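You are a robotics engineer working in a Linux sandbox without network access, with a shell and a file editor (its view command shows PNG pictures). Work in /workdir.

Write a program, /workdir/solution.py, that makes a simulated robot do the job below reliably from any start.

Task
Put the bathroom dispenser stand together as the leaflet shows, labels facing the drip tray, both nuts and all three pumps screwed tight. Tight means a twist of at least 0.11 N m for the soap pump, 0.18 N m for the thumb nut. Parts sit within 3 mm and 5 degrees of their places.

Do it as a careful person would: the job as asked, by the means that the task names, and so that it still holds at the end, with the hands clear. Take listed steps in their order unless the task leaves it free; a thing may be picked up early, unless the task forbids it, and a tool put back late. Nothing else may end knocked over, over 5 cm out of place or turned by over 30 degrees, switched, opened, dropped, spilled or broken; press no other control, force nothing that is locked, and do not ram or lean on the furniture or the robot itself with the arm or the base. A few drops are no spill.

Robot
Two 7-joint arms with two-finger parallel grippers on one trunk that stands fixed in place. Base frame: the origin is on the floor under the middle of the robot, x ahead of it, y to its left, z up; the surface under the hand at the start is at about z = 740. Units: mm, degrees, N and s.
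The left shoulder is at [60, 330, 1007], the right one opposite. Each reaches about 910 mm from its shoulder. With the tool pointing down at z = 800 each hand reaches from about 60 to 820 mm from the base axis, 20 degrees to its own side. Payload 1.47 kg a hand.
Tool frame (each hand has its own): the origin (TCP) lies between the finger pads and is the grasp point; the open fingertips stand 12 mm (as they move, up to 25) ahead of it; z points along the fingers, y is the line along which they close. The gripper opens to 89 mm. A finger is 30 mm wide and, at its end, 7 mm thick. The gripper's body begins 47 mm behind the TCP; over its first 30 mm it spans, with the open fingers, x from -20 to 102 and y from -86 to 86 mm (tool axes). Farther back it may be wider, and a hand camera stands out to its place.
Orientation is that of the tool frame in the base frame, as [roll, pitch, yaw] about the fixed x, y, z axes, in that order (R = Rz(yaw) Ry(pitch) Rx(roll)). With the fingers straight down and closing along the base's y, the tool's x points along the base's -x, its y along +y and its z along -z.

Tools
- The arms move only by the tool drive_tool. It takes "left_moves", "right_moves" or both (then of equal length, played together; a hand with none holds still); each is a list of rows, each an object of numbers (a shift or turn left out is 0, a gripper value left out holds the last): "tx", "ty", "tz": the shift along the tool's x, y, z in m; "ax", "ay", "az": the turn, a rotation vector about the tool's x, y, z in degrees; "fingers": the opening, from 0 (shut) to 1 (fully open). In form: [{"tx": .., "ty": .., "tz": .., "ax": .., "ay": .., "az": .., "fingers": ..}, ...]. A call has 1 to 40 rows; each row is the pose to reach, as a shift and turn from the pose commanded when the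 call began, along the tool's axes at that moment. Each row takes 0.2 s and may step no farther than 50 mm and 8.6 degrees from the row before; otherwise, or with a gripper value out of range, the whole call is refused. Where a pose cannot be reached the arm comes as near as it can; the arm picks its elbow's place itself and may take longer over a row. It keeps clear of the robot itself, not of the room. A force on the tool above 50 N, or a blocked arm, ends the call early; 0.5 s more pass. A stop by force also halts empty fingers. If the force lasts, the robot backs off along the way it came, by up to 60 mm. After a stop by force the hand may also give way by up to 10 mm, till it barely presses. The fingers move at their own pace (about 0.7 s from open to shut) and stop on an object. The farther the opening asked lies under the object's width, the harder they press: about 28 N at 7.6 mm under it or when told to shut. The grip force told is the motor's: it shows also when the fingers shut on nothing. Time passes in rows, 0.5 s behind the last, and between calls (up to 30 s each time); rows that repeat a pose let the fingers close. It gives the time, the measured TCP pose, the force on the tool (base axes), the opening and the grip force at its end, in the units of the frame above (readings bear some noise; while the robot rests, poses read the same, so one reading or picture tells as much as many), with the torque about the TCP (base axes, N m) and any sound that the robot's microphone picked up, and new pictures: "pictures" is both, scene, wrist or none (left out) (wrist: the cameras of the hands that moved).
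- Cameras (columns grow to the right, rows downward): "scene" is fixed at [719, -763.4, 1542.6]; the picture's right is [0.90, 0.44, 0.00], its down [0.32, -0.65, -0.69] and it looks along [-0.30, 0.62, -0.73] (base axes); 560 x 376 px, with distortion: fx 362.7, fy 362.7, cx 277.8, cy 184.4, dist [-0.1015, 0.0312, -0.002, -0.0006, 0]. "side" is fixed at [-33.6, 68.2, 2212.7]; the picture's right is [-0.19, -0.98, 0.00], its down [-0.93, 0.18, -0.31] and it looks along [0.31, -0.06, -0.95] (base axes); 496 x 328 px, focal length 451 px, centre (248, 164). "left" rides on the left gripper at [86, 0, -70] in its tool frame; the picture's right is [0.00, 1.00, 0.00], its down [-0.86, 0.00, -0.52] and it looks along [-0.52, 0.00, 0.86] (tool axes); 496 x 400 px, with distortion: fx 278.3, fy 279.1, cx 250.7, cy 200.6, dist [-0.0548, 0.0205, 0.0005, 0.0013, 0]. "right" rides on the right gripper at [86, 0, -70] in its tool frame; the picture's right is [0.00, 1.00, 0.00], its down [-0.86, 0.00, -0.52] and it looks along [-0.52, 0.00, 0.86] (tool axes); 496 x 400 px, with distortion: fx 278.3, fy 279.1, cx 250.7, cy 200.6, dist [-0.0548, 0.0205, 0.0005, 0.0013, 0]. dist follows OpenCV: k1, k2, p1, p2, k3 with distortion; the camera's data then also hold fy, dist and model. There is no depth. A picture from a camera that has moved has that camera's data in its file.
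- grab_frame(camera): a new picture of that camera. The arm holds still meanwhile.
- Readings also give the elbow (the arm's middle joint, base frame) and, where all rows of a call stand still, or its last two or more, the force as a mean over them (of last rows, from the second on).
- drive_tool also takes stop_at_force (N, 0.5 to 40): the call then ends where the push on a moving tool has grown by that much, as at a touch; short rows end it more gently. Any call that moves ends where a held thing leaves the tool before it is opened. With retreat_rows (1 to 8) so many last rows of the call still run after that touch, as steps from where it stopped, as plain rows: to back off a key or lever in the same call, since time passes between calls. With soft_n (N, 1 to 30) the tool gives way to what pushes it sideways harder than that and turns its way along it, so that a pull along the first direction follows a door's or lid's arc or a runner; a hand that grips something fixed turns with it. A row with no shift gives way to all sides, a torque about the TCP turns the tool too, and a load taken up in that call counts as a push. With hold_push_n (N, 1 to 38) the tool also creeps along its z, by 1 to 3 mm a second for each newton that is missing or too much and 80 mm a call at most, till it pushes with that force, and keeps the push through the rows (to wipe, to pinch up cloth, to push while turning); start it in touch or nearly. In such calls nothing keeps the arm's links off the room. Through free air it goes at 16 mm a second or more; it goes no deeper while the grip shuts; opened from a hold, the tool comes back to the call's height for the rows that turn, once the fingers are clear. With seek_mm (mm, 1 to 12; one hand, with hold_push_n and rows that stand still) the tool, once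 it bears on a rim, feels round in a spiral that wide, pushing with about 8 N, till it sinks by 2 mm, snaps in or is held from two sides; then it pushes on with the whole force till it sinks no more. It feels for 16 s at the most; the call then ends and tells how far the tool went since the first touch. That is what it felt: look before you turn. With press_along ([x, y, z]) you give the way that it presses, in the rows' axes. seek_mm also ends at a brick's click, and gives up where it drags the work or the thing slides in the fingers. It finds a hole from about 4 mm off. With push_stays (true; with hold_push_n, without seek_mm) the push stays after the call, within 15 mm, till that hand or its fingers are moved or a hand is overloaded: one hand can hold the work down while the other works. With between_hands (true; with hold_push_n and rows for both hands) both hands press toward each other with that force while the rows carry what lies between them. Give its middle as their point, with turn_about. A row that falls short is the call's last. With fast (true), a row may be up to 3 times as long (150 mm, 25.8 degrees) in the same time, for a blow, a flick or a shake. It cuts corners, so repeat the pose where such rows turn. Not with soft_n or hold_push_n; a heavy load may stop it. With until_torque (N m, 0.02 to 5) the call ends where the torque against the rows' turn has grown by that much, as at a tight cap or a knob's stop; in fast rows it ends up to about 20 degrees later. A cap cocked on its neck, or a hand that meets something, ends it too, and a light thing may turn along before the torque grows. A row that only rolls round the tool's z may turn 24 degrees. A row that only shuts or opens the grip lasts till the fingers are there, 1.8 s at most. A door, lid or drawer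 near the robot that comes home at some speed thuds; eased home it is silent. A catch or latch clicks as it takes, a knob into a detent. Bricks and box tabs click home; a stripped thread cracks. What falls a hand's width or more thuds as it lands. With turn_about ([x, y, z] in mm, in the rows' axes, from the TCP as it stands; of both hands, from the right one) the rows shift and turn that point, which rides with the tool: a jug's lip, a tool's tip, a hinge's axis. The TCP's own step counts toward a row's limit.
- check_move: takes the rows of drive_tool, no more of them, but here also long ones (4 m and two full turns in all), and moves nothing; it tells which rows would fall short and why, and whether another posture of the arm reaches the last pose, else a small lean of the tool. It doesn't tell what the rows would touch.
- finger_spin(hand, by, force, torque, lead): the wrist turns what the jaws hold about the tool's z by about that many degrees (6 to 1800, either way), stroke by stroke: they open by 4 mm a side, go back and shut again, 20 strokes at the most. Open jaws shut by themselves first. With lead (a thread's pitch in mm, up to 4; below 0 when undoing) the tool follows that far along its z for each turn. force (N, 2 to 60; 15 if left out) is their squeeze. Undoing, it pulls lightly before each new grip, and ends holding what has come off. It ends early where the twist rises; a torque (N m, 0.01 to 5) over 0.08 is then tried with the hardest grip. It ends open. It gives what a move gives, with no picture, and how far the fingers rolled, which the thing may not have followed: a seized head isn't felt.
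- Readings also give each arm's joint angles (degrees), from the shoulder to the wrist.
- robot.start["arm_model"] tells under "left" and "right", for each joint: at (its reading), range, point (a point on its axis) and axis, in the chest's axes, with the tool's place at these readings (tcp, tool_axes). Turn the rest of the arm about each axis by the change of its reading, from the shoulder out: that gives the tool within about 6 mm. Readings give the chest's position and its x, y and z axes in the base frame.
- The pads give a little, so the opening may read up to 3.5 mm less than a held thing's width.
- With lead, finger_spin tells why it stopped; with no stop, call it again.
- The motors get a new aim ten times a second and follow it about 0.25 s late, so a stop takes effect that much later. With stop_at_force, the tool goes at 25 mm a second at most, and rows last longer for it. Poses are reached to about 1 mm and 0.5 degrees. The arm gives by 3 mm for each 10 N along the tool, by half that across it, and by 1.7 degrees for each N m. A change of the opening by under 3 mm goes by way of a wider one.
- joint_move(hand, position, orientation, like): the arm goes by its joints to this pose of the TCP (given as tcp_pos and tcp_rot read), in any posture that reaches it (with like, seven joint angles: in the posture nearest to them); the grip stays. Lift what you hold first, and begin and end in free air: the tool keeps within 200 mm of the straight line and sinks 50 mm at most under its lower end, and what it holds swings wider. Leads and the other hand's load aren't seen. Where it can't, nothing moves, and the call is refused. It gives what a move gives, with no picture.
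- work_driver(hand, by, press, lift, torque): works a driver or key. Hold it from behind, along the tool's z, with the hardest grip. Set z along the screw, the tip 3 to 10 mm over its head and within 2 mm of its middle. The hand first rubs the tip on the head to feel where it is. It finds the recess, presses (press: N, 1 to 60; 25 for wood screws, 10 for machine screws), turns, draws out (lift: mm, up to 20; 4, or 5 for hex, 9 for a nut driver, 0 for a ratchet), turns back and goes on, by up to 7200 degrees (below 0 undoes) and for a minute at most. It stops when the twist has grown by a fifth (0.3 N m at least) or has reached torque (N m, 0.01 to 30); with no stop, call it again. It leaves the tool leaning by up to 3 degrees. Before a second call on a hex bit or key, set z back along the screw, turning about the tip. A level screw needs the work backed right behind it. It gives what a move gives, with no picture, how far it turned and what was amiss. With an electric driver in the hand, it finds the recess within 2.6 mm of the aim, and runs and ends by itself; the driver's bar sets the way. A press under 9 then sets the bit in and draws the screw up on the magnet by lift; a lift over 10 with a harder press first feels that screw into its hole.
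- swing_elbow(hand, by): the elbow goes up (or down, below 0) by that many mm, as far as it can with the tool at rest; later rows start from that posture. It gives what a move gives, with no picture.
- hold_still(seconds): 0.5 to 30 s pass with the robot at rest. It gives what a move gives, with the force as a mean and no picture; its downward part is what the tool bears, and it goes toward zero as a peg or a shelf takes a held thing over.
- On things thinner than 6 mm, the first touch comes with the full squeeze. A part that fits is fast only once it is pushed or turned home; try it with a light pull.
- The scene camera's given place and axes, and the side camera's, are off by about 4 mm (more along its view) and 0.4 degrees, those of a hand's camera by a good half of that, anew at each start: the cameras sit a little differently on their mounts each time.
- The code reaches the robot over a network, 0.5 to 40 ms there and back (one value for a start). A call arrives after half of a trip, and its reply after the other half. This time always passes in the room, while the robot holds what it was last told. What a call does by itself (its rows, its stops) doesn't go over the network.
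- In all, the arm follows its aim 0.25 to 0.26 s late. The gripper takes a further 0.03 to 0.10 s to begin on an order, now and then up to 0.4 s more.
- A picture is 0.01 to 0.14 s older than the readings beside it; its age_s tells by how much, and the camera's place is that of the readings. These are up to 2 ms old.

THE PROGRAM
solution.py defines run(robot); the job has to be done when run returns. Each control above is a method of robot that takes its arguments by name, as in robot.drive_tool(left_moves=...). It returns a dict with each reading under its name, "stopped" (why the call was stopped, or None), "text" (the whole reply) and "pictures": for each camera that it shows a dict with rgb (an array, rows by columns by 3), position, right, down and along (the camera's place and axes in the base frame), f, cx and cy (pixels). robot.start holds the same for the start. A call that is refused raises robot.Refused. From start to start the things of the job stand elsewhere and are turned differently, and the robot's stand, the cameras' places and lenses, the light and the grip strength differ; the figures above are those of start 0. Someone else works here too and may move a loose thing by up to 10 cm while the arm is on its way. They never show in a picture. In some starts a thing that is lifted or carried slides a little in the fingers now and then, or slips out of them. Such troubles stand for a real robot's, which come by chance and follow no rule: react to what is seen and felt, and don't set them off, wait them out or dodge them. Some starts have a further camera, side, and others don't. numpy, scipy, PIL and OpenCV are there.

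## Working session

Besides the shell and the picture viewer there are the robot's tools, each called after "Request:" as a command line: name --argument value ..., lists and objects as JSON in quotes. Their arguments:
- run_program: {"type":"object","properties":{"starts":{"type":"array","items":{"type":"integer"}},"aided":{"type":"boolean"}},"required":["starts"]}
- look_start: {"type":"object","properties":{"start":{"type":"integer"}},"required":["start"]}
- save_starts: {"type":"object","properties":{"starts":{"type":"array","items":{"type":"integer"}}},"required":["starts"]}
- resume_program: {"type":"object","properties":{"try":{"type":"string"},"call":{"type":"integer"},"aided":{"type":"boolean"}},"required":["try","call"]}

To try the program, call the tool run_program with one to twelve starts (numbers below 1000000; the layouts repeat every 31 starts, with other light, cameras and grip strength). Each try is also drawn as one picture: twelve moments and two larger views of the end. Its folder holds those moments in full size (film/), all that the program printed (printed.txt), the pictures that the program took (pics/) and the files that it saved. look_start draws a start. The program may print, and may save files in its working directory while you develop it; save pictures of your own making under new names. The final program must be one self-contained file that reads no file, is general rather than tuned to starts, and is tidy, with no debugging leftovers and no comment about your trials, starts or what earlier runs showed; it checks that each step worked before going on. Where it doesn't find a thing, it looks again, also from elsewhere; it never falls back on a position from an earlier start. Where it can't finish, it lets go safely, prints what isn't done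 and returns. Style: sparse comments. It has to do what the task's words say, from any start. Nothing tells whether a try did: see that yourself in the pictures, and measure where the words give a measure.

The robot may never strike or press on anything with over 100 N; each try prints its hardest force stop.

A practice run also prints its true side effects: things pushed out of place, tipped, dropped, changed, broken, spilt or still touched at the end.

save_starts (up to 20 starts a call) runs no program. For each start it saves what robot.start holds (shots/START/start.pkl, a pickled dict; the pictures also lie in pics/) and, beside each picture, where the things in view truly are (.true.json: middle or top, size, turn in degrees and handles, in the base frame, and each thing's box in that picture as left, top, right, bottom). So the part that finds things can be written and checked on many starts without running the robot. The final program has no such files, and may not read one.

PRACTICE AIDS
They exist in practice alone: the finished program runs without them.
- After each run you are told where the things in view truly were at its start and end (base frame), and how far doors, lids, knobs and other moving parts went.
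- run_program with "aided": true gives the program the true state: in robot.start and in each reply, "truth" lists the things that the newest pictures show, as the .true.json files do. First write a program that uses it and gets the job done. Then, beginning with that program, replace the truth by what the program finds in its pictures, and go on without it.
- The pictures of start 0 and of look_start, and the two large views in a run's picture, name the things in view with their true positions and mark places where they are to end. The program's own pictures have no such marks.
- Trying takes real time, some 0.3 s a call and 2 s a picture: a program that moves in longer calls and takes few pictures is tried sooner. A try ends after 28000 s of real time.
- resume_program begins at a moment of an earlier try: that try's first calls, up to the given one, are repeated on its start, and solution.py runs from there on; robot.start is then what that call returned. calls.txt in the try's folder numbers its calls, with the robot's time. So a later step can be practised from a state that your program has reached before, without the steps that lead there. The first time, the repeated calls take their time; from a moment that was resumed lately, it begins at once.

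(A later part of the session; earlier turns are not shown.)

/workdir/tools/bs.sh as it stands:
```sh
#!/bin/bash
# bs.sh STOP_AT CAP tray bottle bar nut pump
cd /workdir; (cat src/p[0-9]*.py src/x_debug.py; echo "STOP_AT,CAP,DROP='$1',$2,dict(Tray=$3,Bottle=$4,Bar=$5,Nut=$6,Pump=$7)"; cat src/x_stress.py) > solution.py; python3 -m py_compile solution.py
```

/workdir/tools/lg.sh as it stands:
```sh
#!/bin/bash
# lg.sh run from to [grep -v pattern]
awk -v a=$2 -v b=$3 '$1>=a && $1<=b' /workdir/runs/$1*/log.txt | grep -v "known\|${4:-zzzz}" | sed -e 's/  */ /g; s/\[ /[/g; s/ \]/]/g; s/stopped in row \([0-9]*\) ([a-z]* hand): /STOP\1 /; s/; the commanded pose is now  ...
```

```bash
cd /workdir; cat src/p2_parts.py; cat src/p4_arm.py
```

```text
# ---------------------------------------------------------------- the things
# Each stands on its own z = 0. On the stand, x runs from the first bottle to the last
# and -y points to the tray. A bottle's label and a pump's spout also look along -y.
# A hold is: a point between the pads, the way they close, the width, how far past it the tips may go, and a cost.

PLATE, ROW, TRAY_ROW, POST_TOP, STUD_TOP, BOTTLE_TOP, BAR_TOP = 12.0, 22.0, -31.0, 108.0, 126.0, 117.0, 6.0
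SOCKETS, POSTS = (-70.0, 0.0, 70.0), (-126.0, 126.0)


class Stand(Thing):
    name, colour, period, mistaken_for, loose = "stand", "steel", 360, [turn(z=180)], False
    solids = ([Box(142, 55, (0, PLATE), fillet=4.5), Socket(95, (TRAY_ROW - 21, TRAY_ROW + 21), (PLATE, 15), edges=False)]
              + [Socket((x - 26.5, x + 26.5), (ROW - 26.5, ROW + 26.5), (PLATE, 33), edges=False) for x in SOCKETS]
              + [Cylinder(6.9, (PLATE, POST_TOP), x, ROW) for x in POSTS]
              + [Cylinder(3.1, (POST_TOP, STUD_TOP), x, ROW) for x in POSTS])
    marks = ([Patch((0, TRAY_ROW, 14), (93.2, 0, 0), (0, 19.4, 0))]
             + [Patch((x, ROW, 33.2), (24.7, 0, 0), (0, 24.7, 0)) for x in SOCKETS])
    probes = [("steel", lattice((-95, -45, -25, 25, 45, 95), (5, 22, 39), (30,))),
              ("steel", lattice(SOCKETS, (ROW - 25, ROW + 25), (30,))),
              ("steel", np.r_[lattice((-120, -60, 0, 60, 120), (-53,), (10,)), lattice((-141, 141), (-30, 30), (10,))]),
              ("plain", np.r_[lattice((-120, 120), (-25,), (10,)), lattice((-155, 155), (-30,), (0,)),
                              lattice((-100, -30, 30, 100), (-70, 72), (0,))])]


class Bottle(Thing):
    period, mistaken_for, rests = 90, [turn(z=30), turn(z=-30)], [np.eye(4), shift(0, 50, 21.6) @ turn(x=90)]
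    solids = [Box(21.6, 21.6, (0, 94.7), fillet=3), Cylinder(10.7, (94.7, BOTTLE_TOP))]
    marks = [Ring(7.6, BOTTLE_TOP, tone=-1)]
    pitches, highest, yaw_step = range(0, 121, 12), 42, 15
    rolled = [turn_about((0, 0, 51), y=flip) @ turn(z=roll) for flip in (0, 180) for roll in (0, 30, -30)][1:]
    holds = [((0, 0, z), way, 43.5, (14, 6), cost) for z, cost in ((76, 0), (55, 1)) for way in np.eye(3)[:2]]

    def __init__(self, name="bottle", colour="cream", pose=None):
        super().__init__(pose)
        self.name, self.colour, self.label_found = name, colour, False
        self.probes = [(colour, 16 * circle(8) + 90 * UP), (colour, np.r_[14 * circle(4) + 12 * UP, 14 * circle(4) + 50 * UP])]
        if colour == "cream":
            self.probes += [("white", 15 * circle(8) + 92 * UP), ("not cream", 42 * circle(8) + 92 * UP)]

    @property
    def set_downs(self):
        return self.rests[:1] if self.pose[2, 2] > 0.9 else self.rests


class Bar(Thing):
    name, colour, rests = "lock bar", "brass", [shift(z=14), np.eye(4)]
    solids = [Box(140, 19, (0, BAR_TOP), fillet=0.1)]
    marks = [Ring(12.2, BAR_TOP, x) for x in SOCKETS] + [Ring(4.3, BAR_TOP, x) for x in POSTS]
    probes = [("brass", lattice((-135, -105, -35, 35, 105, 135), (-14, 14), (5,))),
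              ("plain", lattice((-152, 152), (-12, 12), (0,)))]
    mistaken_for, pitches, highest = [shift(x) for x in (-12, 12)], range(0, 33, 4), 132
    rolled = mistaken_for + [turn_about((0, 0, 3), x=roll) for roll in (-45, -20, 20, 45, 90)]
    holds = [((x, 0, 3), (0, 1, 0), 38, (4, 2), abs(x) / 30) for x in (0, -35, 35)]


class Tray(Thing):
    name, colour = "drip tray", "dark"
    solids = [Box(89.6, 16.2, (0, 15.5), tone=-1, fillet=1.2, hollow=2)]
    marks = [Patch((0, 0, 16), (87.6, 0, 0), (0, 14.6, 0), -1)] + [
        Line((x + 1.1 * s, -10, 13), (x + 1.1 * s, 10, 13), (s, 0, 0), 1) for x in range(-75, 76, 10) for s in (-1, 1)]
    probes = [("dark", lattice(np.linspace(-84, 84, 8), (-12, 12), (10,)))]
    mistaken_for, pitches, highest = [shift(x) for x in (-20, -10, 10, 20)], range(0, 43, 6), 84
    rolled = mistaken_for[1:3] + [turn_about((0, 0, 8), x=roll) for roll in (-90, -50, -25, 25, 50, 90, 180)]
    holds = [((x, 0, 13), (0, 1, 0), 34, (5, 3), abs(x) / 40) for x in (0, -25, 25, -50, 50)]


class Nut(Thing):
    name, colour, period, sure, yaw_step = "thumb nut", "dark", 1, 0.45, 30
    solids, marks = [Cylinder(13, (4.7, 17.4)), Cylinder(7.8, (0, 4.7), tone=-1)], [Ring(3.6, 0, tone=-1)]
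    probes = [("dark", 9 * circle(8) + 15 * UP), ("light", 22 * circle(8) + 10 * UP)]
    holds = [((0, 0, 10.5), way, 26.3, (6, 3, -1), 0) for way in circle(24)[:12]]
    pitches, highest, spine = (0, 45, 90), 132, np.outer((0, 17), UP)
    rolled = [turn_about((0, 0, 10), x=tilt * x, y=tilt * y)
              for tilt, count in ((45, 6), (90, 8), (135, 6), (180, 1)) for x, y, _ in circle(count)]

    @property
    def set_downs(self):
        """Upside down, it is righted by way of its side."""
        return [shift(z=13) @ turn(x=90)] if self.pose[2, 2] < -0.6 else self.rests


class Pump(Thing):
    name, colour, period, sure = "soap pump", "dark", 360, 0.4
    rests = ([shift(z=z) @ turn(x=tilt) @ shift(z=-70) for z, tilt in ((15.5, 102), (16, 90), (18, 76), (28, 102))]
             + [turn(x=15), shift(z=100) @ turn(x=180)])
    solids = [Cylinder(15.7, (62.2, 78), tone=-1), Cylinder(11.4, (87, 100.2), tone=-1),
              Cylinder(4, (78, 87), edges=False), Cylinder(2.2, (0.6, 62.2), tone=1),
              Box(3.1, (-34, -9), (93.2, 99.4), tone=-1, fillet=2.9)]
    probes = [("dark", np.r_[11 * circle(4) + 70 * UP, 6 * circle(4) + 93 * UP]),
              ("tube", lattice((0,), (0,), (6, 14, 22, 30, 38, 46)))]
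    set_downs = [rests[0] @ turn(z=78), rests[0] @ turn(z=-78)]
    pitches, highest, spine, yaw_step = range(0, 181, 12), 132, np.outer((62, 100), UP), 7.5
    holds = [((0, 0, z), way, *more) for way in circle(24)[:12] for z, *more in (
        (70, 31.6, (8, 4, 1), 0), (75, 31.6, (8, 4), 0.5), (93.5, 22.8, (5, 1), 3), (45, 4.4, (6,), 5), (15, 4.4, (6,), 6))]


class HeldPump(Pump):
    """Close to the camera its rims gleam, and its tube may be lighter or darker than what is behind."""
    solids = [*Pump.solids[:3], Cylinder(2.2, (0.6, 62.2)), Pump.solids[4]]
    marks = [Ring(11.1, 99.9), Ring(15.4, 77.7)]


class Holder(Thing):
    name, colour, loose = "pump holder", "wood", False
    solids = [Box(115, 35, (0, 12)), Box(115, 22, (62, 78)), Box((-115, -103), 22, (12, 62)), Box((103, 115), 22, (12, 62))]
    marks = [Ring(3, 78, x, tone=-1) for x in (-75, 0, 75)]
    probes = [("wood", lattice(np.linspace(-110, 110, 5), (-17, 17), (75,))),
              ("wood", lattice((-105, 0, 105), (-28, 28), (10,)))]
    holds = [((x, 0, 70), turn(x=tilt)[:3, 1], 46, (7,), abs(x) / 30 + abs(tilt) / 4)
             for x in (0, -35, 35) for tilt in (0, -6, 6, -12, 12)]


class Rest(Thing):
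    name, colour, loose = "bar rest", "wood", False
    solids = [Box(84, 8, (0, 6), edges=False)] + [Box((x - 6, x + 6), 30, (0, 14), edges=False) for x in (-90, 90)]


class Leaflet(Thing):
    name, colour, loose, period = "leaflet", "white", False, 360
    rests = [shift(z=5) @ turn(x=60)]
    solids = [Box(210, (-4, 297), (-150, 0), edges=False)]
    marks = [Patch((0, 148.5, 0), (210, 0, 0), (0, 148.5, 0), 1)]
    probes = [("white", lattice(np.linspace(-195, 195, 8), (12, 35), (0,))),
              ("white", lattice((-200, 200), (80, 140, 200, 280), (0,))),
              ("steel", lattice((-150, -50, 50, 150), (50, 65, 165, 180), (0,))),
              ("plain", lattice(np.linspace(-195, 195, 8), (-14,), (12,)))]


def finger_reach(opening):
    """How far the fingertips stand ahead of the TCP."""
    return np.sqrt(55 ** 2 - (opening / 2 - 9) ** 2) - 30


def finger_hulls(opening):
    tip, y = finger_reach(opening), opening / 2
    hulls = [lattice((-16, 15), (y - 0.5, y + 6.5), (tip - 45, tip - 0.5)),
             lattice((-9, 9), (y, y + 13), (tip - 45, tip - 12)),
             np.vstack([lattice((-17, 17), (y, y + 19), (tip - 38, tip - 52)),
                        lattice((-17, 17), (8, 54 + 0.38 * opening), (-45,))])]
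    return [hull * [1, side, 1] for hull in hulls for side in (-1, 1)]


class ShutFingers(Thing):
    solids = [Box(1, 1, 1, edges=False)]
    marks = [line for s in (-1, 1) for line in (
        Line((15, 2 * s, 22.8), (15, 5.4 * s, 22.8), UP, -1), Line((15, 6.1 * s, 22), (15, 6.1 * s, 12), (0, s, 0), -1),
        Line((8.6, 8 * s, 11.8), (8.6, 12 * s, 11.8), UP, -1),
        Line((8.6, 12.8 * s, 11), (8.6, 12.8 * s, -3), (0, s, 0), -1))]


# ---------------------------------------------------------------- arms

FELL_SHORT = "the hand fell short"
OTHER_ARM = 225.0


def about(axis, point, angles):
    """Poses that turn about a line, one for each angle."""
    poses = np.tile(np.eye(4), (len(angles), 1, 1))
    poses[:, :3, :3] = Rotation.from_rotvec(np.outer(angles, axis), degrees=True).as_matrix()
    poses[:, :3, 3] = point - poses[:, :3, :3] @ point
    return poses


def signed_angle(a, b, axis):
    return np.degrees(np.arctan2(np.sum(np.cross(a, b) * axis, -1), np.sum(a * b, -1)))


class Chain:
    """An arm's kinematics. Its postures keep the elbow up, in the plane of shoulder and wrist."""

    def __init__(self, model, chest):
        self.limits = np.array(model["range"], float)
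        self.axes, self.points = unit(model["axis"]) @ chest[:3, :3].T, apply(chest, model["point"])
        self.tool = chest @ frame(aimed(model["tool_axes"][2], model["tool_axes"][0]), model["tcp"])
        links = self.links(-np.array([model["at"]]))[0]
        self.axes = np.einsum("kij,kj->ki", links[:, :3, :3], self.axes)
        self.points = np.einsum("kij,kj->ki", links[:, :3, :3], self.points) + links[:, :3, 3]
        self.tool, self.shoulder = links[6] @ self.tool, self.points[1]

    def links(self, joints):
        steps = [about(*joint) for joint in zip(self.axes, self.points, np.transpose(joints))]
        return np.stack(list(itertools.accumulate(steps, np.matmul)), 1)

    def forward(self, joints):
        return self.links(joints)[:, 6] @ self.tool

    def reaching(self, wrist):
        """Azimuth, upper arm's rise and forearm's rise that bring the wrist here, and the reach left over."""
        upper, fore = (d[0] + 1j * d[2] for d in (self.points[3] - self.shoulder, self.points[5] - self.points[3]))
        d = wrist - self.shoulder
        span = norm(d[..., :2]) + 1j * d[..., 2]
        cosine = (abs(upper) ** 2 + abs(span) ** 2 - abs(fore) ** 2) / (2 * abs(upper) * abs(span))
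        elbow = abs(upper) * np.exp(1j * (np.angle(span) + np.arccos(np.clip(cosine, -1, 1))))
        spare = abs(upper) + abs(fore) - abs(span)
        return np.arctan2(d[..., 1], d[..., 0]), np.angle(elbow / upper), np.angle((span - elbow) / fore), spare

    def solve(self, poses, near=None, spare=6):
        """Joint angles for each pose; NaN where it is out of reach, or too near the other shoulder."""
        def wrist(moves):
            point = moves[..., :3, :3] @ self.points[5] + moves[..., :3, 3]
            azimuth, upper, fore, left = self.reaching(point)
            rise = fore + np.arctan2(self.axes[4, 2], self.axes[4, 0])
            forearm = np.stack([np.cos(rise) * np.cos(azimuth), np.cos(rise) * np.sin(azimuth), np.sin(rise)], -1)
            left = np.minimum(left, norm(point[..., :2] - self.shoulder[:2] * [1, -1]) - OTHER_ARM)
            return azimuth, upper, fore, left, forearm, moves[..., :3, :3] @ self.axes[5]

        moves = np.reshape(poses, (-1, 4, 4)) @ inverse(self.tool)
        rolls = np.linspace(*self.limits[6] + [4, -4], 58)
        *_, forearm, hinge = wrist(moves[:, None] @ about(self.axes[6], self.points[6], -rolls))
        skew = np.sum(forearm * hinge, -1)
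        rows, cols = np.nonzero(skew[:, :-1] * skew[:, 1:] < 0)
        result = np.full((len(moves), 7), np.nan)
        if not len(rows):
            return result
        roll = rolls[cols] + (rolls[1] - rolls[0]) * skew[rows, cols] / (skew[rows, cols] - skew[rows, cols + 1])
        azimuth, upper, fore, left, forearm, hinge = wrist(moves[rows] @ about(self.axes[6], self.points[6], -roll))
        level = np.c_[-np.sin(azimuth), np.cos(azimuth), 0 * azimuth] * self.axes[5, 1]
        ahead = moves[rows, :3, :3] @ self.axes[6]
        joints = np.c_[np.degrees(azimuth) * self.axes[0, 2], -np.degrees(upper) * self.axes[1, 1], 0 * roll,
                       np.degrees(upper - fore) * self.axes[3, 1], signed_angle(level, hinge, forearm),
                       signed_angle(forearm * (self.axes[4] @ self.axes[6]), ahead, hinge), roll]
        joints[:, 3] = (joints[:, 3] + 90) % 360 - 90
        good = (left > spare) & np.all((joints > self.limits[:, 0] + 4) & (joints < self.limits[:, 1] - 4), 1)
        if near is None:
            cost = np.abs(joints[:, 4])
        else:
            cost = np.abs(joints - np.broadcast_to(near, result.shape)[rows]).max(1)
        order = np.argsort(-cost[good])
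        result[rows[good][order]] = joints[good][order]
        return result


class Arm:
    """One arm's readings and moves. Its aim is the pose last commanded."""

    def __init__(self, robot, state, side):
        self.robot, self.state, self.side = robot, state, side
        self.outward = 1 if side == "left" else -1
        chest = frame(np.transpose(state["chest axes"]), state["chest position"])
        self.chain = Chain(state["arm_model"][side], chest)
        self.mount, self.aim, self.asked, self.held = np.zeros(6), self.pose, self.opening, None

    def reading(self, name):
        return np.array(self.state[f"{self.side}_{name}"], float)

    @property
    def pose(self):
        return frame(Rotation.from_euler("xyz", self.reading("tcp_rot"), degrees=True).as_matrix(),
                     self.reading("tcp_pos"))

    @property
    def joints(self):
        return self.reading("joint angles")

    @property
    def posture(self):
        """The joint angles that the chain gives for the aim."""
        joints = self.chain.solve(self.aim, self.joints, spare=0)[0]
        return joints if np.abs(joints - self.joints).max() < 90 else self.joints

    @property
    def opening(self):
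        return float(self.reading("grip_width"))

    @property
    def empty(self):
        return self.opening < 2

    @property
    def wound(self):
        """The last joint's angle, counted clockwise as seen from behind the hand."""
        return self.joints[6] * np.sign(self.chain.axes[6] @ self.chain.tool[:3, 2])

    def call(self, name, **arguments):
        try:
            reply = getattr(self.robot, name)(**arguments)
        except self.robot.Refused as refusal:
            raise Trouble(f"the {self.side} arm refused {name}: {refusal}") from refusal
        self.state.update(reply)
        return reply

    def look(self, table_from):
        picture = self.call("grab_frame", camera=self.side)["pictures"][self.side]
        return View(picture, self.mount, self.pose, self.opening, table_from)

    def send(self, twists, **options):
        rows = [dict(zip(("tx", "ty", "tz", "ax", "ay", "az"), (twist / np.repeat([1000, 1], 3)).tolist()),
                     fingers=float(np.clip(self.asked / OPEN, 0, 1))) for twist in np.array(twists, float)]
        return self.call("drive_tool", **{f"{self.side}_moves": rows}, **options)["stopped"]

    @property
    def lag(self):
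        """How far the hand is from its aim, beyond what the force on it explains."""
        return norm((self.aim - self.pose)[:3, 3]) - 0.3 * norm(self.reading("ft_force"))

    def drive(self, twists, **options):
        """Sends rows of shift and turn from the aim; gives the reason if it was stopped."""
        stopped = self.send(twists, **options)
        self.aim = self.aim @ shift(*twists[-1][:3]) @ turn(*twists[-1][3:])
        if not stopped and "hold_push_n" not in options and self.lag > 4:
            stopped = self.send([np.zeros(6)])
        if not stopped and "hold_push_n" not in options:
            stopped = FELL_SHORT if self.lag > 15 or norm(rotation_between(self.aim, self.pose)) > 8 else None
        if stopped or "hold_push_n" in options or self.lag > 4:
            self.aim = self.pose
        if self.held and self.empty:
            raise Trouble(f"the {self.held.name} slipped out")
        return stopped

    def follow(self, poses, **options):
        for first in range(0, len(poses), 40):
            steps = [inverse(self.aim) @ pose for pose in poses[first:first + 40]]
            stopped = self.drive([np.r_[step[:3, 3], rotation_between(np.eye(4), step)] for step in steps], **options)
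            if stopped:
                return stopped
        return None

    def line(self, goal, step=25, **options):
        far, angle = norm(goal[:3, 3] - self.aim[:3, 3]), norm(rotation_between(self.aim, goal))
        count = int(max(far / step, angle / min(8, step))) + 1
        return self.follow([blend(self.aim, goal, (i + 1) / count) for i in range(count)], **options)

    def slide(self, way, **options):
        return self.line(shift(*way) @ self.aim, **options)

    def line_up(self, goal, within=0.6, angle=0.4, **options):
        """Corrects what the readings show to be left of the way to the goal. Small moves overshoot."""
        for attempt in range(5):
            offset, askew = (goal - self.pose)[:3, 3], rotation_between(self.pose, goal)
            askew *= norm(askew) > angle and attempt < 2
            if norm(offset * [1, 1, 0.3]) < within and not askew.any():
                break
            offset *= np.interp(norm(offset), (1.5, 3), (0.7, 1))
            stopped = self.line(nudged(self.aim, np.r_[offset, askew]), **options)
            if stopped or norm(self.reading("ft_force")[:2]) > 4:
                return stopped
        return None

    def raise_elbow(self):
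        if abs(self.joints[2]) > 35:
            self.call("swing_elbow", hand=self.side, by=300)

    def travel(self, path, room):
        """Drives the tool along the poses that these postures give, slowly where there is little room."""
        poses = self.chain.forward(path)
        turns = Rotation.from_matrix(poses[1:, :3, :3] @ np.swapaxes(poses[:-1, :3, :3], 1, 2)).magnitude()
        rows = np.max([norm(np.diff(poses[:, :3, 3], axis=0)) / 47, np.degrees(turns) / 8.1,
                       np.abs(np.diff(path, axis=0)).max(1) / 11], 0)
        room = ndimage.minimum_filter1d(np.r_[10, room[1:-1], 10], 7)
        done = np.r_[0, np.cumsum(rows * np.interp(room[1:], (8, 30), (2.2, 1)) + 1e-6)]
        marks = np.linspace(0, done[-1], int(done[-1]) + 2)[1:]
        return self.follow(self.chain.forward(np.transpose([np.interp(marks, done, angles) for angles in path.T])))

    def roll(self, angle, step=23.5, **options):
        count = int(abs(angle) / step) + 1
        return self.drive([(0, 0, 0, 0, 0, angle * (i + 1) / count) for i in range(count)], **options)

    def grip(self, opening):
        self.asked = opening
        self.drive([np.zeros(6)])
        return self.opening

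    def jump(self, joints):
        goal = self.chain.forward(joints[None])[0]
        angles = Rotation.from_matrix(goal[:3, :3]).as_euler("xyz", degrees=True)
        stopped = self.call("joint_move", hand=self.side, position=goal[:3, 3].tolist(),
                            orientation=angles.tolist(), like=joints.tolist())["stopped"]
        self.aim = self.pose if stopped else goal
        return stopped
```

```bash
cd /workdir; sed -n 150,346p src/p1_geometry.py; cat tools/dev.py; cat tools/mock.py; cat tools/show.py
```

```text
                new = line_rows(mid - along, mid + along, ni + nj, eye, self.tone * (facing == 1), gap)
                new[:, :3] += self.fillet * new[:, 3:6]
                rows.append(new)
        return np.vstack(rows)

    def skin(self, gap):
        points = lattice(*[np.linspace(-h, h, int(2 * h / gap) + 2) for h in self.half])
        return self.mid + points[np.isclose(np.abs(points), self.half).any(1)]


class Socket(Box):
    """A box that is open from top to bottom."""

    def distance(self, points):
        to_wall = np.min(self.half[:2] - 3 - np.abs(points - self.mid)[..., :2], -1)
        return np.maximum(super().distance(points), to_wall)


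class Cylinder:
    def __init__(self, radius, z, x=0, y=0, tone=0, edges=True):
        self.radius, self.mid, self.half = radius, np.array([x, y, np.mean(z)]), np.ptp(z) / 2
        self.tone, self.edges = tone, edges
        self.corners = np.vstack([self.mid + radius * circle(16) + s * self.half * UP for s in (-1, 1)])

    def distance(self, points):
        p = points - self.mid
        r, z = norm(p[..., :2]) - self.radius, np.abs(p[..., 2]) - self.half
        return np.hypot(np.maximum(r, 0), np.maximum(z, 0)) + np.minimum(np.maximum(r, z), 0)

    def entry(self, eye, rays):
        o = eye - self.mid
        a, b = np.sum(rays[:, :2] ** 2, 1), rays[:, :2] @ o[:2]
        root = np.sqrt(np.maximum(b * b - a * (o[:2] @ o[:2] - (self.radius - 0.4) ** 2), 0))
        caps = (np.array([[-1], [1]]) * (self.half - 0.4) - o[2]) / rays[:, 2]
        enter = np.maximum(np.maximum((-b - root) / a, caps.min(0)), 0)
        return np.where(enter < np.minimum((-b + root) / a, caps.max(0)), enter, np.inf)

    def outline(self, eye, gap):
        rows, o = [NO_EDGES], eye - self.mid
        if not self.edges:
            return NO_EDGES
        ring = circle(max(10, int(6.3 * self.radius / gap)))
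        for s in (-1, 1):
            points = self.mid + self.radius * ring + s * self.half * UP
            side, cap = ring @ o > self.radius, s * o[2] > self.half
            new = edge_rows(points, np.cross(UP, ring), ring + s * UP, eye, self.tone)
            rows.append(new[(side != cap) | (cap and not self.tone)])
            if norm(o[:2]) > self.radius:
                a = np.arctan2(o[1], o[0]) + s * np.arccos(self.radius / norm(o[:2]))
                out = np.array([np.cos(a), np.sin(a), 0])
                mid = self.mid + self.radius * out
                rows.append(line_rows(mid - self.half * UP, mid + self.half * UP, out, eye, self.tone, gap))
        return np.vstack(rows)

    def skin(self, gap):
        ring = circle(max(4, int(6.3 * self.radius / gap) + 1)) * self.radius
        levels = np.linspace(-self.half, self.half, int(2 * self.half / gap) + 2)
        return np.vstack([self.mid + ring + z * UP for z in levels])


class Ring:
    """A round edge on a level face."""

    def __init__(self, radius, z, x=0, y=0, tone=0):
        self.radius, self.mid, self.tone = radius, np.array([x, y, z]), tone

    def outline(self, eye, gap):
        ring = circle(max(10, int(6.3 * self.radius / gap)))
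        return edge_rows(self.mid + self.radius * ring, np.cross(UP, ring), ring, eye, self.tone)


class Patch:
    """A rectangular edge on a face; it shows from the side that u x v points to."""

    def __init__(self, mid, u, v, tone=0):
        self.mid, self.u, self.v = (np.array(a, float) for a in (mid, u, v))
        self.tone = tone

    def outline(self, eye, gap):
        if unit(np.cross(self.u, self.v)) @ unit(eye - self.mid) < 0.2:
            return NO_EDGES
        sides = [(s * a, b) for a, b in ((self.u, self.v), (self.v, self.u)) for s in (-1, 1)]
        return np.vstack([line_rows(self.mid + a - b, self.mid + a + b, a, eye, self.tone, gap) for a, b in sides])


class Line:
    def __init__(self, a, b, outward, tone=0):
        self.a, self.b, self.outward = (np.array(v, float) for v in (a, b, outward))
        self.tone = tone

    def outline(self, eye, gap):
        return line_rows(self.a, self.b, self.outward, eye, self.tone, gap)


class Thing:
    """Solids give its bulk, marks its further edges, rests the ways in which it can lie on a table.

    Probes are pairs of a shade and the points that show it; holds are where fingers can take it.
    Fallen on other things, it may lie at one of its pitches, and rolled in one of its ways.
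    It moves along with its base, which is a hand or the stand; the stand's riders add to its outline.
    """
    name, colour, solids, marks, probes, holds = "", None, [], [], [], []
    rests, set_downs, mistaken_for, period, loose, sure = [np.eye(4)], [np.eye(4)], [], 180, True, 0.3
    pitches, rolled, highest, spine, yaw_step, target, hard_to_take = (), [], 0, None, 5, None, False

    def __init__(self, pose=None):
        self.base, self.local, self.riders, self.views, self.lost_at, self.screwed = None, pose, [], [], None, 0
        corners = np.vstack([s.corners for s in self.solids])
        self.bounds = Box(*np.c_[corners.min(0), corners.max(0)])
        self.spine = self.bounds.corners if self.spine is None else self.spine

    @property
    def pose(self):
        if self.base is None:
            return self.local
        return None if self.base.pose is None else self.base.pose @ self.local

    @pose.setter
    def pose(self, pose):
        self.local = pose if self.base is None else inverse(self.base.pose) @ pose

    def attach(self, base):
        if self.fitted:
            self.base.riders.remove(self)
        pose, self.base = self.pose, base
        self.pose = pose
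        if self.fitted:
            base.riders.append(self)

    @property
    def fitted(self):
        return isinstance(self.base, Thing)

    @property
    def seated(self):
        return self.target is not None and self.target.holds(self)

    @property
    def flat(self):
        """Whether it stands the right way up, on the table or on its rest."""
        return any(np.allclose(self.pose[2], (*UP, TABLE + rest[2, 3]), 0, 1e-4) for rest in self.rests)

    def tumbles(self):
        """Ways in which it may lie on other things."""
        for pitch in self.pitches:
            tilted = turn(y=pitch) @ shift(*-self.bounds.mid)
            lowest = apply(tilted, self.skin(10))[:, 2].min()
            yield from (shift(z=height - lowest) @ tilted for height in range(0, self.highest + 1, 6))

    def placed_at(self, pose):
        twin = copy.copy(self)
        twin.pose = pose
        return twin

    def lose(self, where=None):
        if where is not None or self.pose is not None:
            self.lost_at = self.middle if where is None else where
        self.attach(None)
        self.pose, self.views = None, []

    @property
    def middle(self):
        return apply(self.pose, self.bounds.mid)

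    @property
    def corners(self):
        return apply(self.pose, np.vstack([s.corners for s in self.solids]))

    def distance(self, points, within=np.inf):
        local = apply(inverse(self.pose), points)
        d = self.bounds.distance(local)
        near = d < within
        if near.any():
            d[near] = np.min([s.distance(local[near]) for s in self.solids], 0)
        return d

    def entry(self, eye, rays):
        eye, rays = apply(inverse(self.pose), eye), rays @ self.pose[:3, :3] + 1e-9
        enter = self.bounds.entry(eye, rays)
        met = np.isfinite(enter)
        if met.any():
            enter[met] = np.min([s.entry(eye, rays[met]) for s in self.solids], 0)
        return enter

    def hides(self, eye, points):
        return self.entry(eye, points - eye) < 1

    def outline(self, eye, gap):
        pose = self.pose
        rows = np.vstack([part.outline(apply(inverse(pose), eye), gap) for part in self.solids + self.marks])
        rows = np.c_[apply(pose, rows[:, :3]), rows[:, 3:6] @ pose[:3, :3].T, rows[:, 6]]
        return np.vstack([rows] + [rider.outline(eye, gap) for rider in self.riders])

    @classmethod
    @functools.cache
    def skin(cls, gap):
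        return np.vstack([s.skin(gap) for s in cls.solids])
import sys; sys.path.append("/workdir/tools")
import sys,os,glob,pickle,json,time
import numpy as np, cv2
_src=''.join(open(f).read() for f in sorted(glob.glob('/workdir/src/p[0-9]*.py')))
open('/tmp/_lib.py','w').write(_src)
exec(compile(_src,'/tmp/_lib.py','exec'))
def snapf(d,i): return pickle.load(open(glob.glob(f'{d}/snap_{i:03d}_*.pkl')[0],'rb'))+(glob.glob(f'{d}/snap_{i:03d}_*.pkl')[0].split('_')[-1][:-4],)
def toolpose(L,h): return frame(Rotation.from_euler('xyz',L[h+'_tcp_rot'],degrees=True).as_matrix(),L[h+'_tcp_pos'])
def loadviews(d,idx,mounts=None):
    mounts=mounts if mounts is not None else {}
    out=[]
    for i in idx:
        P,L,c=snapf(d,i); m=mounts.setdefault(c,np.zeros(6))
        v=View(P,m,toolpose(L,c),L[c+'_grip_width']) if c in('left','right') else View(P,m)
        v.cam=c; v.L=L; out.append(v)
    return out
def draw(view,things,s=2,blockers=None,crop=None,mask=False,own=False):
    im=np.clip((view.smooth[...,::-1]/255.)**0.7*280,0,255).astype(np.uint8)
    if mask: im[view.free<.5]=im[view.free<.5]//2+np.array([60,0,0],np.uint8)
    im=cv2.resize(im,None,fx=s,fy=s,interpolation=cv2.INTER_CUBIC)
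    for t in things:
        m=EdgeMatch(t,view,things if blockers is None else blockers,2,own=own)
        for p,q in zip(view.project(m.points),m.support()):
            cv2.circle(im,tuple(np.round(((p+.5)*s-.5)*8).astype(int)),6,(0,int(255*min(1,q*2)),int(255*(1-q))),-1,cv2.LINE_AA,3)
    if crop is not None:
        c=(view.project(crop[0])*s).astype(int); h=crop[1]
        im=cv2.getRectSubPix(im,(2*h,2*crop[-1]),tuple(map(float,c)))
    return im
def montage(ims,cols,out):
    H=max(i.shape[0] for i in ims);W=max(i.shape[1] for i in ims)
    ims=[np.pad(i,((0,H-i.shape[0]),(0,W-i.shape[1]),(0,0))) for i in ims]
    while len(ims)%cols: ims.append(ims[0]*0)
    cv2.imwrite(out,np.vstack([np.hstack(ims[i:i+cols]) for i in range(0,len(ims),cols)]))
np.set_printoptions(suppress=True,linewidth=180,precision=2)
def truths(d):
    out={}
    for f in sorted(glob.glob(d+'/snap_*.pkl')):
        for t in pickle.load(open(f,'rb'))[1].get('truth',[]): out[(t['name'],tuple(np.round(np.array(t['centre'])/15)))]=t
    L=[]
    for t in out.values():
        if not any(u['name']==t['name'] and norm(np.subtract(u['centre'],t['centre']))<6 for u in L): L.append(t)
    return L
def tpose(t): return upright(*t['centre'][:2],t['yaw'],t['foot_top_z'][0])@shift(y=1 if 'stand' in t['name'] else 0)
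from PIL import Image
def looks(run):
    """the looks of a logged run, by call number"""
    d=glob.glob(f'/workdir/runs/{run}')[0]; out={}; f=open(d+'/looks.pkl','rb')
    pics=sorted((p for p in glob.glob(d+'/pics/*.png') if not os.path.basename(p).startswith('000_')),key=lambda p:int(os.path.basename(p).split('_')[0]))
    for p in pics:
        try: L=pickle.load(f)
        except EOFError: break
        assert L['side'] in p
        L['file']=p; out[L['n']]=L
    return out
def viewof(L,mount=None):
    P=json.load(open(L['file'][:-3]+'json')); P['rgb']=np.array(Image.open(L['file']).convert('RGB'))
    v=View(P,L['mount'] if mount is None else mount,L['tool'],L['opening'],L['table_from']); v.n=L['n']; return v
def thingsof(L):
    T=[Leaflet(),Holder(),Rest(),Stand(),Bar(),Tray(),Bottle("shampoo","green"),Bottle("conditioner","cream"),Bottle("body wash","brown"),Pump(),Pump(),Pump(),Nut(),Nut()]
    for t,p in zip(T,L['poses']): t.pose=p[1]
    for t,p in zip(T,L['poses']):
        if p[2] and t.pose is not None: t.attach(T[3])
    return T
def known(T): return [t for t in T if t.pose is not None]
# kinematic mock: perception replaced by truth; usage: mock.py layouts...
exec(open('/workdir/tools/dev.py').read())
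exec([l for l in open('/workdir/src/x_lab.py') if l.startswith('ARM_MODEL')][0])
import re,traceback,warnings; warnings.simplefilter('ignore')
VERB=os.environ.get('V')
def layout(n):
    T={}
    for f in glob.glob(f'/workdir/shots/{n}/pics/*.true.json'):
        for t in json.load(open(f))['things']: T[(t['name'],tuple(t['centre']))]=t
    for d in glob.glob(f'/workdir/runs/018_start{n}'):
        for t in truths(d):
            if t['name'] in('leaflet','pump holder'): T[(t['name'],tuple(t['centre']))]=t
    return list(T.values())
class Refused(Exception): pass
class FakeView:
    def __init__(s,p,m,tool,*a): s.eye=apply(tool,CAMERA[:3,3])
    def sees(s,p,b): return np.ones(len(p),bool)
class Robot:
    Refused=Refused
    def __init__(s):
        s.st={'chest axes':np.eye(3),'chest position':[0,0,1007],'arm_model':ARM_MODEL,'stopped':None,'pictures':{'left':0,'right':0}}
        s.t=0;s.calls=0;s.pics=0;s.ch={};s.P={};s.turned=0;s.worst=(99,)
        for h in('left','right'):
            s.ch[h]=Chain(ARM_MODEL[h],shift(z=1007)); s.set(h,np.array(ARM_MODEL[h]['at'])); s.st[h+'_grip_width']=89; s.st[h+'_ft_force']=[0,0,0]; s.st[h+'_torque']=[0,0,.3]
        s.start=dict(s.st)
    def set(s,h,q,P=None):
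        P=s.ch[h].forward(q[None])[0] if P is None else P; s.P[h]=P
        s.st.update({h+'_tcp_pos':P[:3,3].copy(),h+'_tcp_rot':Rotation.from_matrix(P[:3,:3]).as_euler('xyz',degrees=True),h+'_joint angles':q})
    def grab_frame(s,camera): s.pics+=1; s.t+=.3; return dict(s.st)
    def joint_move(s,hand,position,orientation,like): s.set(hand,np.array(like)); s.t+=4; return dict(s.st)
    def drive_tool(s,left_moves=None,right_moves=None,**o):
        h='left' if left_moves else 'right'; P0=prev=s.P[h]; s.calls+=1; s.t+=.5; s.st['stopped']=None
        for r in left_moves or right_moves:
            P=P0@shift(r['tx']*1e3,r['ty']*1e3,r['tz']*1e3)@turn(r['ax'],r['ay'],r['az']); d=inverse(prev)@P; a=rotation_between(np.eye(4),d)
            if norm(d[:3,3])>50 or norm(a)>(24 if norm(a[:2])+norm(d[:3,3])<1e-6 else 8.6): raise RuntimeError(f'row too long {d[:3,3]} {a}')
            q=s.ch[h].solve(P,s.st[h+'_joint angles'],spare=0)[0]
            if np.isnan(q[0]) or np.abs(q-s.st[h+'_joint angles']).max()>30: print('   IK jump',q.round(),s.st[h+'_joint angles'].round()); q=s.st[h+'_joint angles'] if np.isnan(q[0]) else q
            s.t+=max(.2,norm(d[:3,3])/25*('stop_at_force' in o)); s.set(h,q,P); prev=P
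            w=r['fingers']*89; w=max(w,s.width) if w==0 and s.st[h+'_grip_width']>0 and (len(left_moves or right_moves)==1 or s.shut) else w
            if abs(w-s.st[h+'_grip_width'])>1: s.t+=.8
            s.shut=r['fingers']==0 and w>0; s.st[h+'_grip_width']=w
            if o.get('stop_at_force')==6 and s.shut and s.lowering and r is (left_moves or right_moves)[-1] and len(left_moves or right_moves)>1 and norm(d[:3,3])<4.1 and (prev@d)[2,3]<prev[2,3]: s.st['stopped']='touch'
            if 'until_torque' in o and 'hold_push_n' in o:
                s.turned+=a[2]
                if s.turned>s.need: s.st['stopped']='tight'; break
        return dict(s.st)
    width=0;shut=False;lowering=True
View=FakeView
fit=best_fit=settle=support=in_seat=lambda *a,**k:.8
calibrate=lambda *a,**k:None
Cell.check_stand=lambda *a:None
spout_turns=lambda *a:[]
Job.in_hand=lambda *a:True
def find_label(b,k):
    b.label_found=any(unit(v.eye-b.middle)@-b.pose[:3,1]>.3 for v in b.views) or len(b.views)>15; return -b.pose[None,:3,1]
def search(thing,*a,**k):
    thing.pose=thing.truth if thing.pose is None else thing.pose; return 0 if thing.pose is None else .8
search_fallen=search; Cell.spot.__defaults__=(search,1.0)
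_lose=Thing.lose
def lose(t,where=None):
    if t.pose is not None: t.truth=t.pose if where is None else shift(*(where-t.middle))@t.pose
    _lose(t,where)
Thing.lose=lose
def wrap(cls,name,before):
    f=getattr(cls,name)
    def g(self,*a,**k): before(self,*a); return f(self,*a,**k)
    setattr(cls,name,g)
LOG=[]
def on_take(j,t,p): R.width=p.grasp.width; LOG.append(f"{t.name.split()[-1][:4]}:{p.arm.side[0]}{angle_between(-(t.pose@p.grasp.pose)[:3,2],UP):.0f}"+('' if p.grasp.cost<2.5 else f'w{p.grasp.width:.0f}')+('' if p.lift[2]==45 else 'x'))
def on_put(j,t,g,p): LOG[-1]+=('' if p.target.base else '*')+(f">{angle_between(-(p.target.poses[p.index]@g.pose)[:3,2],UP):.0f}" if isinstance(t,Pump) else '')
def on_screw(j,p,th): R.width=th.width; R.turned=0; R.need=715 if th.lift else 2300
wrap(Job,'aim_spout',lambda j,p: setattr(R,'width',31.6)); wrap(Job,'nudge',lambda j,t: LOG.append('nudge:'+t.name.split()[-1])); wrap(Job,'take',on_take); wrap(Job,'turn_loose',lambda j,p,a: setattr(R,'width',31.6)); wrap(Job,'put',on_put); wrap(Job,'screw',on_screw)
def setup(job,n,rng):
    T=layout(n); by=lambda nm:[t for t in T if t['name'].startswith(nm)]
    for t in job.things: t.truth=None
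    for t,nm in [(job.stand,'dispenser'),(job.tray,'drip'),(job.bar,'lock'),(job.holder,'pump holder')]+[(b,b.name) for b in job.bottles]:
        if by(nm): t.truth=tpose(by(nm)[0])
    for b in job.bottles:
        if b.truth is None: b.truth=upright(560,330,10)
    for t,u in zip(job.nuts,by('thumb')): t.truth=tpose(u)
    u=by('leaflet'); job.leaflet.truth=(upright(*u[0]['centre'][:2],u[0]['yaw']) if u else upright(max(t['centre'][0] for t in T if t['centre'][1]>50)+210,300,-90))@shift(y=-94)@Leaflet.rests[0]
    done=[]
    for t in job.things:
        if t.truth is not None: c=copy.copy(t); c.pose=t.truth; done.append(c)
    for t,u in zip(job.pumps,by('soap')):
        c=[]
        for yaw in rng.permutation(36)*10:
            for roll in (78,-78):
                P=turn(z=yaw)@turn(x=u['tilt'])@turn(z=roll); P[:3,3]=u['centre']-P[:3,:3]@t.bounds.mid
                g=gaps(apply(P,t.skin(5)),0,done,table=0).min(); c.append((min(g,0)-(0 if u['centre'][2]<761 or g<3 else 1),P))
        t.truth=max(c,key=lambda x:x[0])[1]; c=copy.copy(t); c.pose=t.truth; done.append(c)
    if n==12:
        P=np.array([[0.332,-0.928,0.167,856.075],[-0.14,-0.224,-0.964,-162.712],[0.933,0.297,-0.205,771.671]]); max(job.pumps,key=lambda p:p.truth[0,3]).truth=frame(aimed(P[:3,2],P[:3,0]),P[:3,3])
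_init=Job.__init__
for n in map(int,sys.argv[1:]):
    R=Robot(); LOG.clear(); J=[]
    def init(self,r): _init(self,r); setup(self,n%31,np.random.default_rng(n)); J.append(self)
    Job.__init__=init; t0=time.time()
    _pd=globals().get('_pd') or plan_drag
    def plan_drag(*a):
        p=_pd(*a); LOG.append('drag?' if p is None else f"drag{p[2][:2].astype(int).tolist()}{len(p[4])}{p[0].side[0]}{angle_between(-p[1][:3,2],UP):.0f}x{(inverse(p[3][0])@p[1])[0,3]:.0f}".replace(' ','')); return p
    try: run(R)
    except Exception: traceback.print_exc(limit=-3)
    print(n,f'cpu{time.time()-t0:.0f} t{R.t:.0f} c{R.calls} p{R.pics}',' '.join(LOG),flush=True)
# show.py run n1 n2 ... : draws the model known at each look
exec(open('/workdir/tools/dev.py').read())
Ls=looks(sys.argv[1]); ims=[]
for n in sys.argv[2:]:
    L=Ls[min(Ls,key=lambda k:abs(k-int(n)))]; v=viewof(L); T=known(thingsof(L))
    im=draw(v,[] if os.environ.get('RAW') else T,s=float(os.environ.get('S',1.3)),blockers=T); cv2.putText(im,str(L['n']),(5,20),0,.7,(0,255,255),2); ims.append(im)
montage(ims,int(os.environ.get('C',2)),'/workdir/view/show.png')
```

```bash
cd /workdir; tools/bs.sh 'drip tray' 3000 0 0 0 0 0; W=190 tools/lg.sh 033_start178 60 200 "look\|support\|best_fit\|evidence\| fit \|> [lr] \|install" | head -90
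```

```text
 63 184.0 = spot 1.23 thumb nut [671.7 -90.7 748.7] yaw0.0 | true [671.0, -91.0, 749.0] -159.0 0 err[0.7 0.3 -0.3] 
 63 184.0 = hunt thumb nut [671.7 -90.7 748.7] yaw0.0 | true [671.0, -91.0, 749.0] -159.0 0 err[0.7 0.3 -0.3] cpu50
 63 184.0 = get_bearings cpu145
 63 184.0 mounts [[2.15, 2.6, -1.4, -0.07, 0.32, 0.02], [-1.29, -0.13, -1.59, 0.12, -0.04, 0.06]] [[347.6457069735825, 756.2204927523361], [-475.1500291842574, 396.76259208735274]]
 63 184.0 draw_stand_near
 63 184.0 = draw_stand_near 
 63 184.0 bring drip tray [481.9 -364.2 747.8] yaw-4.8 | true [481.0, -365.0, 748.0] -5.0 0 err[0.9 0.8 -0.2]
 63 184.0 = plan_step drip tray [481.9 -364.2 747.8] yaw-4.8 | true [481.0, -365.0, 748.0] -5.0 0 err[0.9 0.8 -0.2] 
 65 189.8 = confirm True drip tray [481.3 -364.7 747.8] yaw-5.0 | true [481.0, -365.0, 748.0] -5.0 0 err[0.3 0.3 -0.2] 
 65 189.8 take drip tray [481.3 -364.7 747.8] yaw-5.0 | true [481.0, -365.0, 748.0] -5.0 0 err[0.3 0.3 -0.2] pick(right w34 at[0 0 32.4] z[0 0 -1] lift[0 0 45])
 69 197.8 = take drip tray [480.9 -365.1 792.3] yaw-5.0 | true [481.0, -365.0, 748.0] -5.0 0 err[-0.1 -0.1 44.3] 
 69 197.8 put drip tray [480.9 -365.1 792.3] yaw-5.0 | true [481.0, -365.0, 748.0] -5.0 0 err[-0.1 -0.1 44.3] grasp([0 0 32.4] z[0.0, 0.0, -1.0]) place([522.2 45.7 752] base=stand)
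 71 202.0 = in_hand True drip tray [521.6 45 810.7] yaw5.3 tilt0.6 | true [521.0, 45.0, 811.0] 5.0 0 err[0.6 0 -0.3] [0.8 0.1 -0.3] 
 71 202.0 = check_stand 
 72 203.0 lower 10.50 False
 82 211.7 = lower True 
 84 213.7 = put drip tray [522.2 45.7 759.8] yaw5.2 | true [521.0, 45.0, 811.0] 5.0 0 err[1.2 0.7 -51.2] 
 84 213.7 = bring drip tray [522.2 45.7 759.8] yaw5.2 | true [521.0, 45.0, 811.0] 5.0 0 err[1.2 0.7 -51.2] 
 84 213.7 make_sure drip tray [522.2 45.7 759.8] yaw5.2 | true [521.0, 45.0, 811.0] 5.0 0 err[1.2 0.7 -51.2] does not sit in its place
 87 217.2 settle_upright 0.65 drip tray [522.1 45.5 759.6] yaw5.3 | true [522.0, 45.0, 760.0] 5.0 0 err[0.1 0.5 -0.4]
 87 217.2 in_seat True 
 87 217.2 = make_sure drip tray [522.1 45.5 759.6] yaw5.3 | true [522.0, 45.0, 760.0] 5.0 0 err[0.1 0.5 -0.4] 
 87 217.2 bring shampoo [466.3 134.5 798.5] yaw-16.4 | true [466.0, 134.0, 798.0] -17.0 0 err[0.3 0.5 0.5]
 87 217.2 read_label shampoo [466.3 134.5 798.5] yaw-16.4 | true [466.0, 134.0, 798.0] -17.0 0 err[0.3 0.5 0.5]
 87 217.2 = read_label shampoo [466.3 134.5 798.5] yaw-16.4 | true [466.0, 134.0, 798.0] -17.0 0 err[0.3 0.5 0.5] 
 87 217.2 = plan_step shampoo [466.3 134.5 798.5] yaw-16.4 | true [466.0, 134.0, 798.0] -17.0 0 err[0.3 0.5 0.5] 
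 90 226.0 = confirm True shampoo [466.3 134.5 798.5] yaw-17.1 | true [466.0, 134.0, 798.0] -17.0 0 err[0.3 0.5 0.5] 
 90 226.0 = confirm True conditioner [541 226.9 798.5] yaw-29.2 | true [540.0, 226.0, 798.0] -29.0 0 err[1 0.9 0.5] 
 90 226.0 take shampoo [466.3 134.5 798.5] yaw-17.1 | true [466.0, 134.0, 798.0] -17.0 0 err[0.3 0.5 0.5] pick(left w43.5 at[0 0 85.5] z[0 0 -1] lift[0 0 45])
 94 234.5 = take shampoo [466.4 134.6 845] yaw-17.1 tilt0.1 | true [466.0, 134.0, 798.0] -17.0 0 err[0.4 0.6 47] 
 94 234.5 put shampoo [466.4 134.6 845] yaw-17.1 tilt0.1 | true [466.0, 134.0, 798.0] -17.0 0 err[0.4 0.6 47] grasp([0 0 85.5] z[0.0, 0.0, -1.0]) place([596.7 -0.7 752] base=stand)
 95 240.0 !! put the shampoo slid in the fingers
 95 240.0 !! bring the shampoo slid in the fingers
 95 240.0 recover
 95 240.0 set_aside
 96 240.0 = in_hand True shampoo [596.9 0 820.5] yaw-174.6 tilt1.4 | true [597.0, 0.0, 819.0] -175.0 0 err[-0.1 0 1.5] [1.3 0.6 44.5] 
 96 240.0 put shampoo [596.9 0 820.5] yaw-174.6 tilt1.4 | true [597.0, 0.0, 819.0] -175.0 0 err[-0.1 0 1.5] grasp([2 0.2 130.1] z[-0.03, 0.0, -1.0]) place([437.6 154.8 740] base=None)
 99 244.6 = in_hand True shampoo [438.4 155.7 842.5] yaw-149.9 tilt1.6 | true [438.0, 155.0, 843.0] -150.0 1 err[0.4 0.7 -0.5] [-2.1 -0.3 1.9] 
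 100 245.5 lower 4 False
 101 248.8 = lower True 
 103 251.0 = put shampoo [437.6 154.8 798.5] yaw-150.0 | true [438.0, 155.0, 843.0] -150.0 1 err[-0.4 -0.2 -44.5] 
 103 251.0 = set_aside 
 103 251.0 review
 103 251.0 measure_stand
 109 257.9 = measure_stand 
 109 257.9 settle_upright 0.74 drip tray [522.1 45.4 760] yaw5.5 | true [522.0, 45.0, 760.0] 5.0 0 err[0.1 0.4 0]
 109 257.9 in_seat True 
 109 257.9 = review 
 109 257.9 = recover cpu3
 109 257.9 draw_stand_near
 109 257.9 = draw_stand_near 
 109 257.9 bring shampoo [437.6 154.8 798.5] yaw-150.0 | true [437.0, 154.0, 798.0] -150.0 0 err[0.6 0.8 0.5]
 109 257.9 = plan_step shampoo [437.6 154.8 798.5] yaw-150.0 | true [437.0, 154.0, 798.0] -150.0 0 err[0.6 0.8 0.5] 
 112 268.4 = confirm True shampoo [436.5 154.8 798.5] yaw-149.7 | true [437.0, 154.0, 798.0] -150.0 0 err[-0.5 0.8 0.5] 
 112 268.4 take shampoo [436.5 154.8 798.5] yaw-149.7 | true [437.0, 154.0, 798.0] -150.0 0 err[-0.5 0.8 0.5] pick(right w43.5 at[0 0 85.5] z[0 0 -1] lift[0 0 45])
 116 276.5 = take shampoo [437.5 154.7 841.9] yaw-149.7 tilt0.1 | true [437.0, 154.0, 798.0] -150.0 0 err[0.5 0.7 43.9] 
 116 276.5 put shampoo [437.5 154.7 841.9] yaw-149.7 tilt0.1 | true [437.0, 154.0, 798.0] -150.0 0 err[0.5 0.7 43.9] grasp([0 0 85.5] z[0.0, 0.0, -1.0]) place([596.7 -0.7 752] base=stand)
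 119 279.6 = in_hand True shampoo [599.7 -4.2 863.2] yaw-174.9 tilt0.5 | true [599.0, -4.0, 863.0] -175.0 1 err[0.7 -0.2 0.2] [0.6 0.2 0.1] 
 119 279.6 = check_stand 
 120 280.7 lower 3 False
 125 286.8 = lower True 
 127 288.8 = put shampoo [596.7 -0.7 810.5] yaw-174.8 | true [599.0, -4.0, 863.0] -175.0 1 err[-2.3 3.3 -52.5] 
 127 288.8 = bring shampoo [596.7 -0.7 810.5] yaw-174.8 | true [599.0, -4.0, 863.0] -175.0 1 err[-2.3 3.3 -52.5] 
 127 288.8 make_sure shampoo [596.7 -0.7 810.5] yaw-174.8 | true [599.0, -4.0, 863.0] -175.0 1 err[-2.3 3.3 -52.5] does not sit in its place
 131 293.7 settle_upright 0.59 shampoo [596.6 -0.2 810.3] yaw-174.8 | true [597.0, -1.0, 810.0] -175.0 0 err[-0.4 0.8 0.3]
 131 293.7 in_seat True 
 131 293.7 = make_sure shampoo [596.6 -0.2 810.3] yaw-174.8 | true [597.0, -1.0, 810.0] -175.0 0 err[-0.4 0.8 0.3] 
 131 293.7 read_label shampoo [596.6 -0.2 810.5] yaw-174.8 | true [597.0, -1.0, 810.0] -175.0 0 err[-0.4 0.8 0.5]
 133 297.9 = read_label shampoo [596.6 -0.2 810.5] yaw-174.8 | true [597.0, -1.0, 810.0] -175.0 0 err[-0.4 0.8 0.5] 
 133 297.9 bring conditioner [541 226.9 798.5] yaw-29.2 | true [540.0, 226.0, 798.0] -29.0 0 err[1 0.9 0.5]
 133 297.9 read_label conditioner [541 226.9 798.5] yaw-29.2 | true [540.0, 226.0, 798.0] -29.0 0 err[1 0.9 0.5]
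 135 301.3 = confirm True conditioner [540.3 226.5 798.5] yaw-29.9 | true [540.0, 226.0, 798.0] -29.0 0 err[0.3 0.5 0.5] 
 137 303.3 = confirm True conditioner [540.3 226.4 798.5] yaw-30.2 | true [540.0, 226.0, 798.0] -29.0 0 err[0.3 0.4 0.5] 
 141 312.6 = confirm True conditioner [540.3 226.2 798.5] yaw-29.2 | true [540.0, 226.0, 798.0] -29.0 0 err[0.3 0.2 0.5] 
 141 312.6 = read_label conditioner [540.3 226.2 798.5] yaw-119.2 | true [540.0, 226.0, 798.0] -29.0 0 err[0.3 0.2 0.5] 
 141 312.6 = plan_step conditioner [540.3 226.2 798.5] yaw-119.2 | true [540.0, 226.0, 798.0] -29.0 0 err[0.3 0.2 0.5] 
 143 314.9 = confirm True conditioner [540.5 227 798.5] yaw-119.4 | true [540.0, 226.0, 798.0] -29.0 0 err[0.5 1 0.5] 
 143 314.9 take conditioner [540.5 227 798.5] yaw-119.4 | true [540.0, 226.0, 798.0] -29.0 0 err[0.5 1 0.5] pick(left w43.5 at[0 0 85.5] z[0 0 -1] lift[0 0 45])
 147 323.2 = take conditioner [540.7 227.6 842.5] yaw-119.4 | true [540.0, 226.0, 798.0] -29.0 0 err[0.7 1.6 44.5] 
 147 323.2 put conditioner [540.7 227.6 842.5] yaw-119.4 | true [540.0, 226.0, 798.0] -29.0 0 err[0.7 1.6 44.5] grasp([0 0 85.5] z[0.0, 0.0, -1.0]) place([527 -7 752] base=stand)
 149 326.9 = in_hand True conditioner [526.3 -6.2 863.2] yaw-174.8 tilt0.3 | true [526.0, -7.0, 863.0] -85.0 0 err[0.3 0.8 0.2] [-0.7 -0.2 0.3] 
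 149 326.9 = check_stand 
 149 326.9 lower 3 False
 154 333.3 = lower True 
 156 335.4 = put conditioner [527 -7 810.5] yaw-174.8 | true [526.0, -7.0, 863.0] -85.0 0 err[1 0 -52.5] 
 156 335.4 = bring conditioner [527 -7 810.5] yaw-174.8 | true [526.0, -7.0, 863.0] -85.0 0 err[1 0 -52.5] cpu3
 156 335.4 make_sure conditioner [527 -7 810.5] yaw-174.8 | true [526.0, -7.0, 863.0] -85.0 0 err[1 0 -52.5] does not sit in its place
 160 340.1 settle_upright 0.49 conditioner [527.4 -7.1 810.3] yaw-174.6 | true [527.0, -7.0, 810.0] -85.0 0 err[0.4 -0.1 0.3]
 160 340.1 in_seat True 
 160 340.1 = make_sure conditioner [527.4 -7.1 810.3] yaw-174.6 | true [527.0, -7.0, 810.0] -85.0 0 err[0.4 -0.1 0.3] 
```

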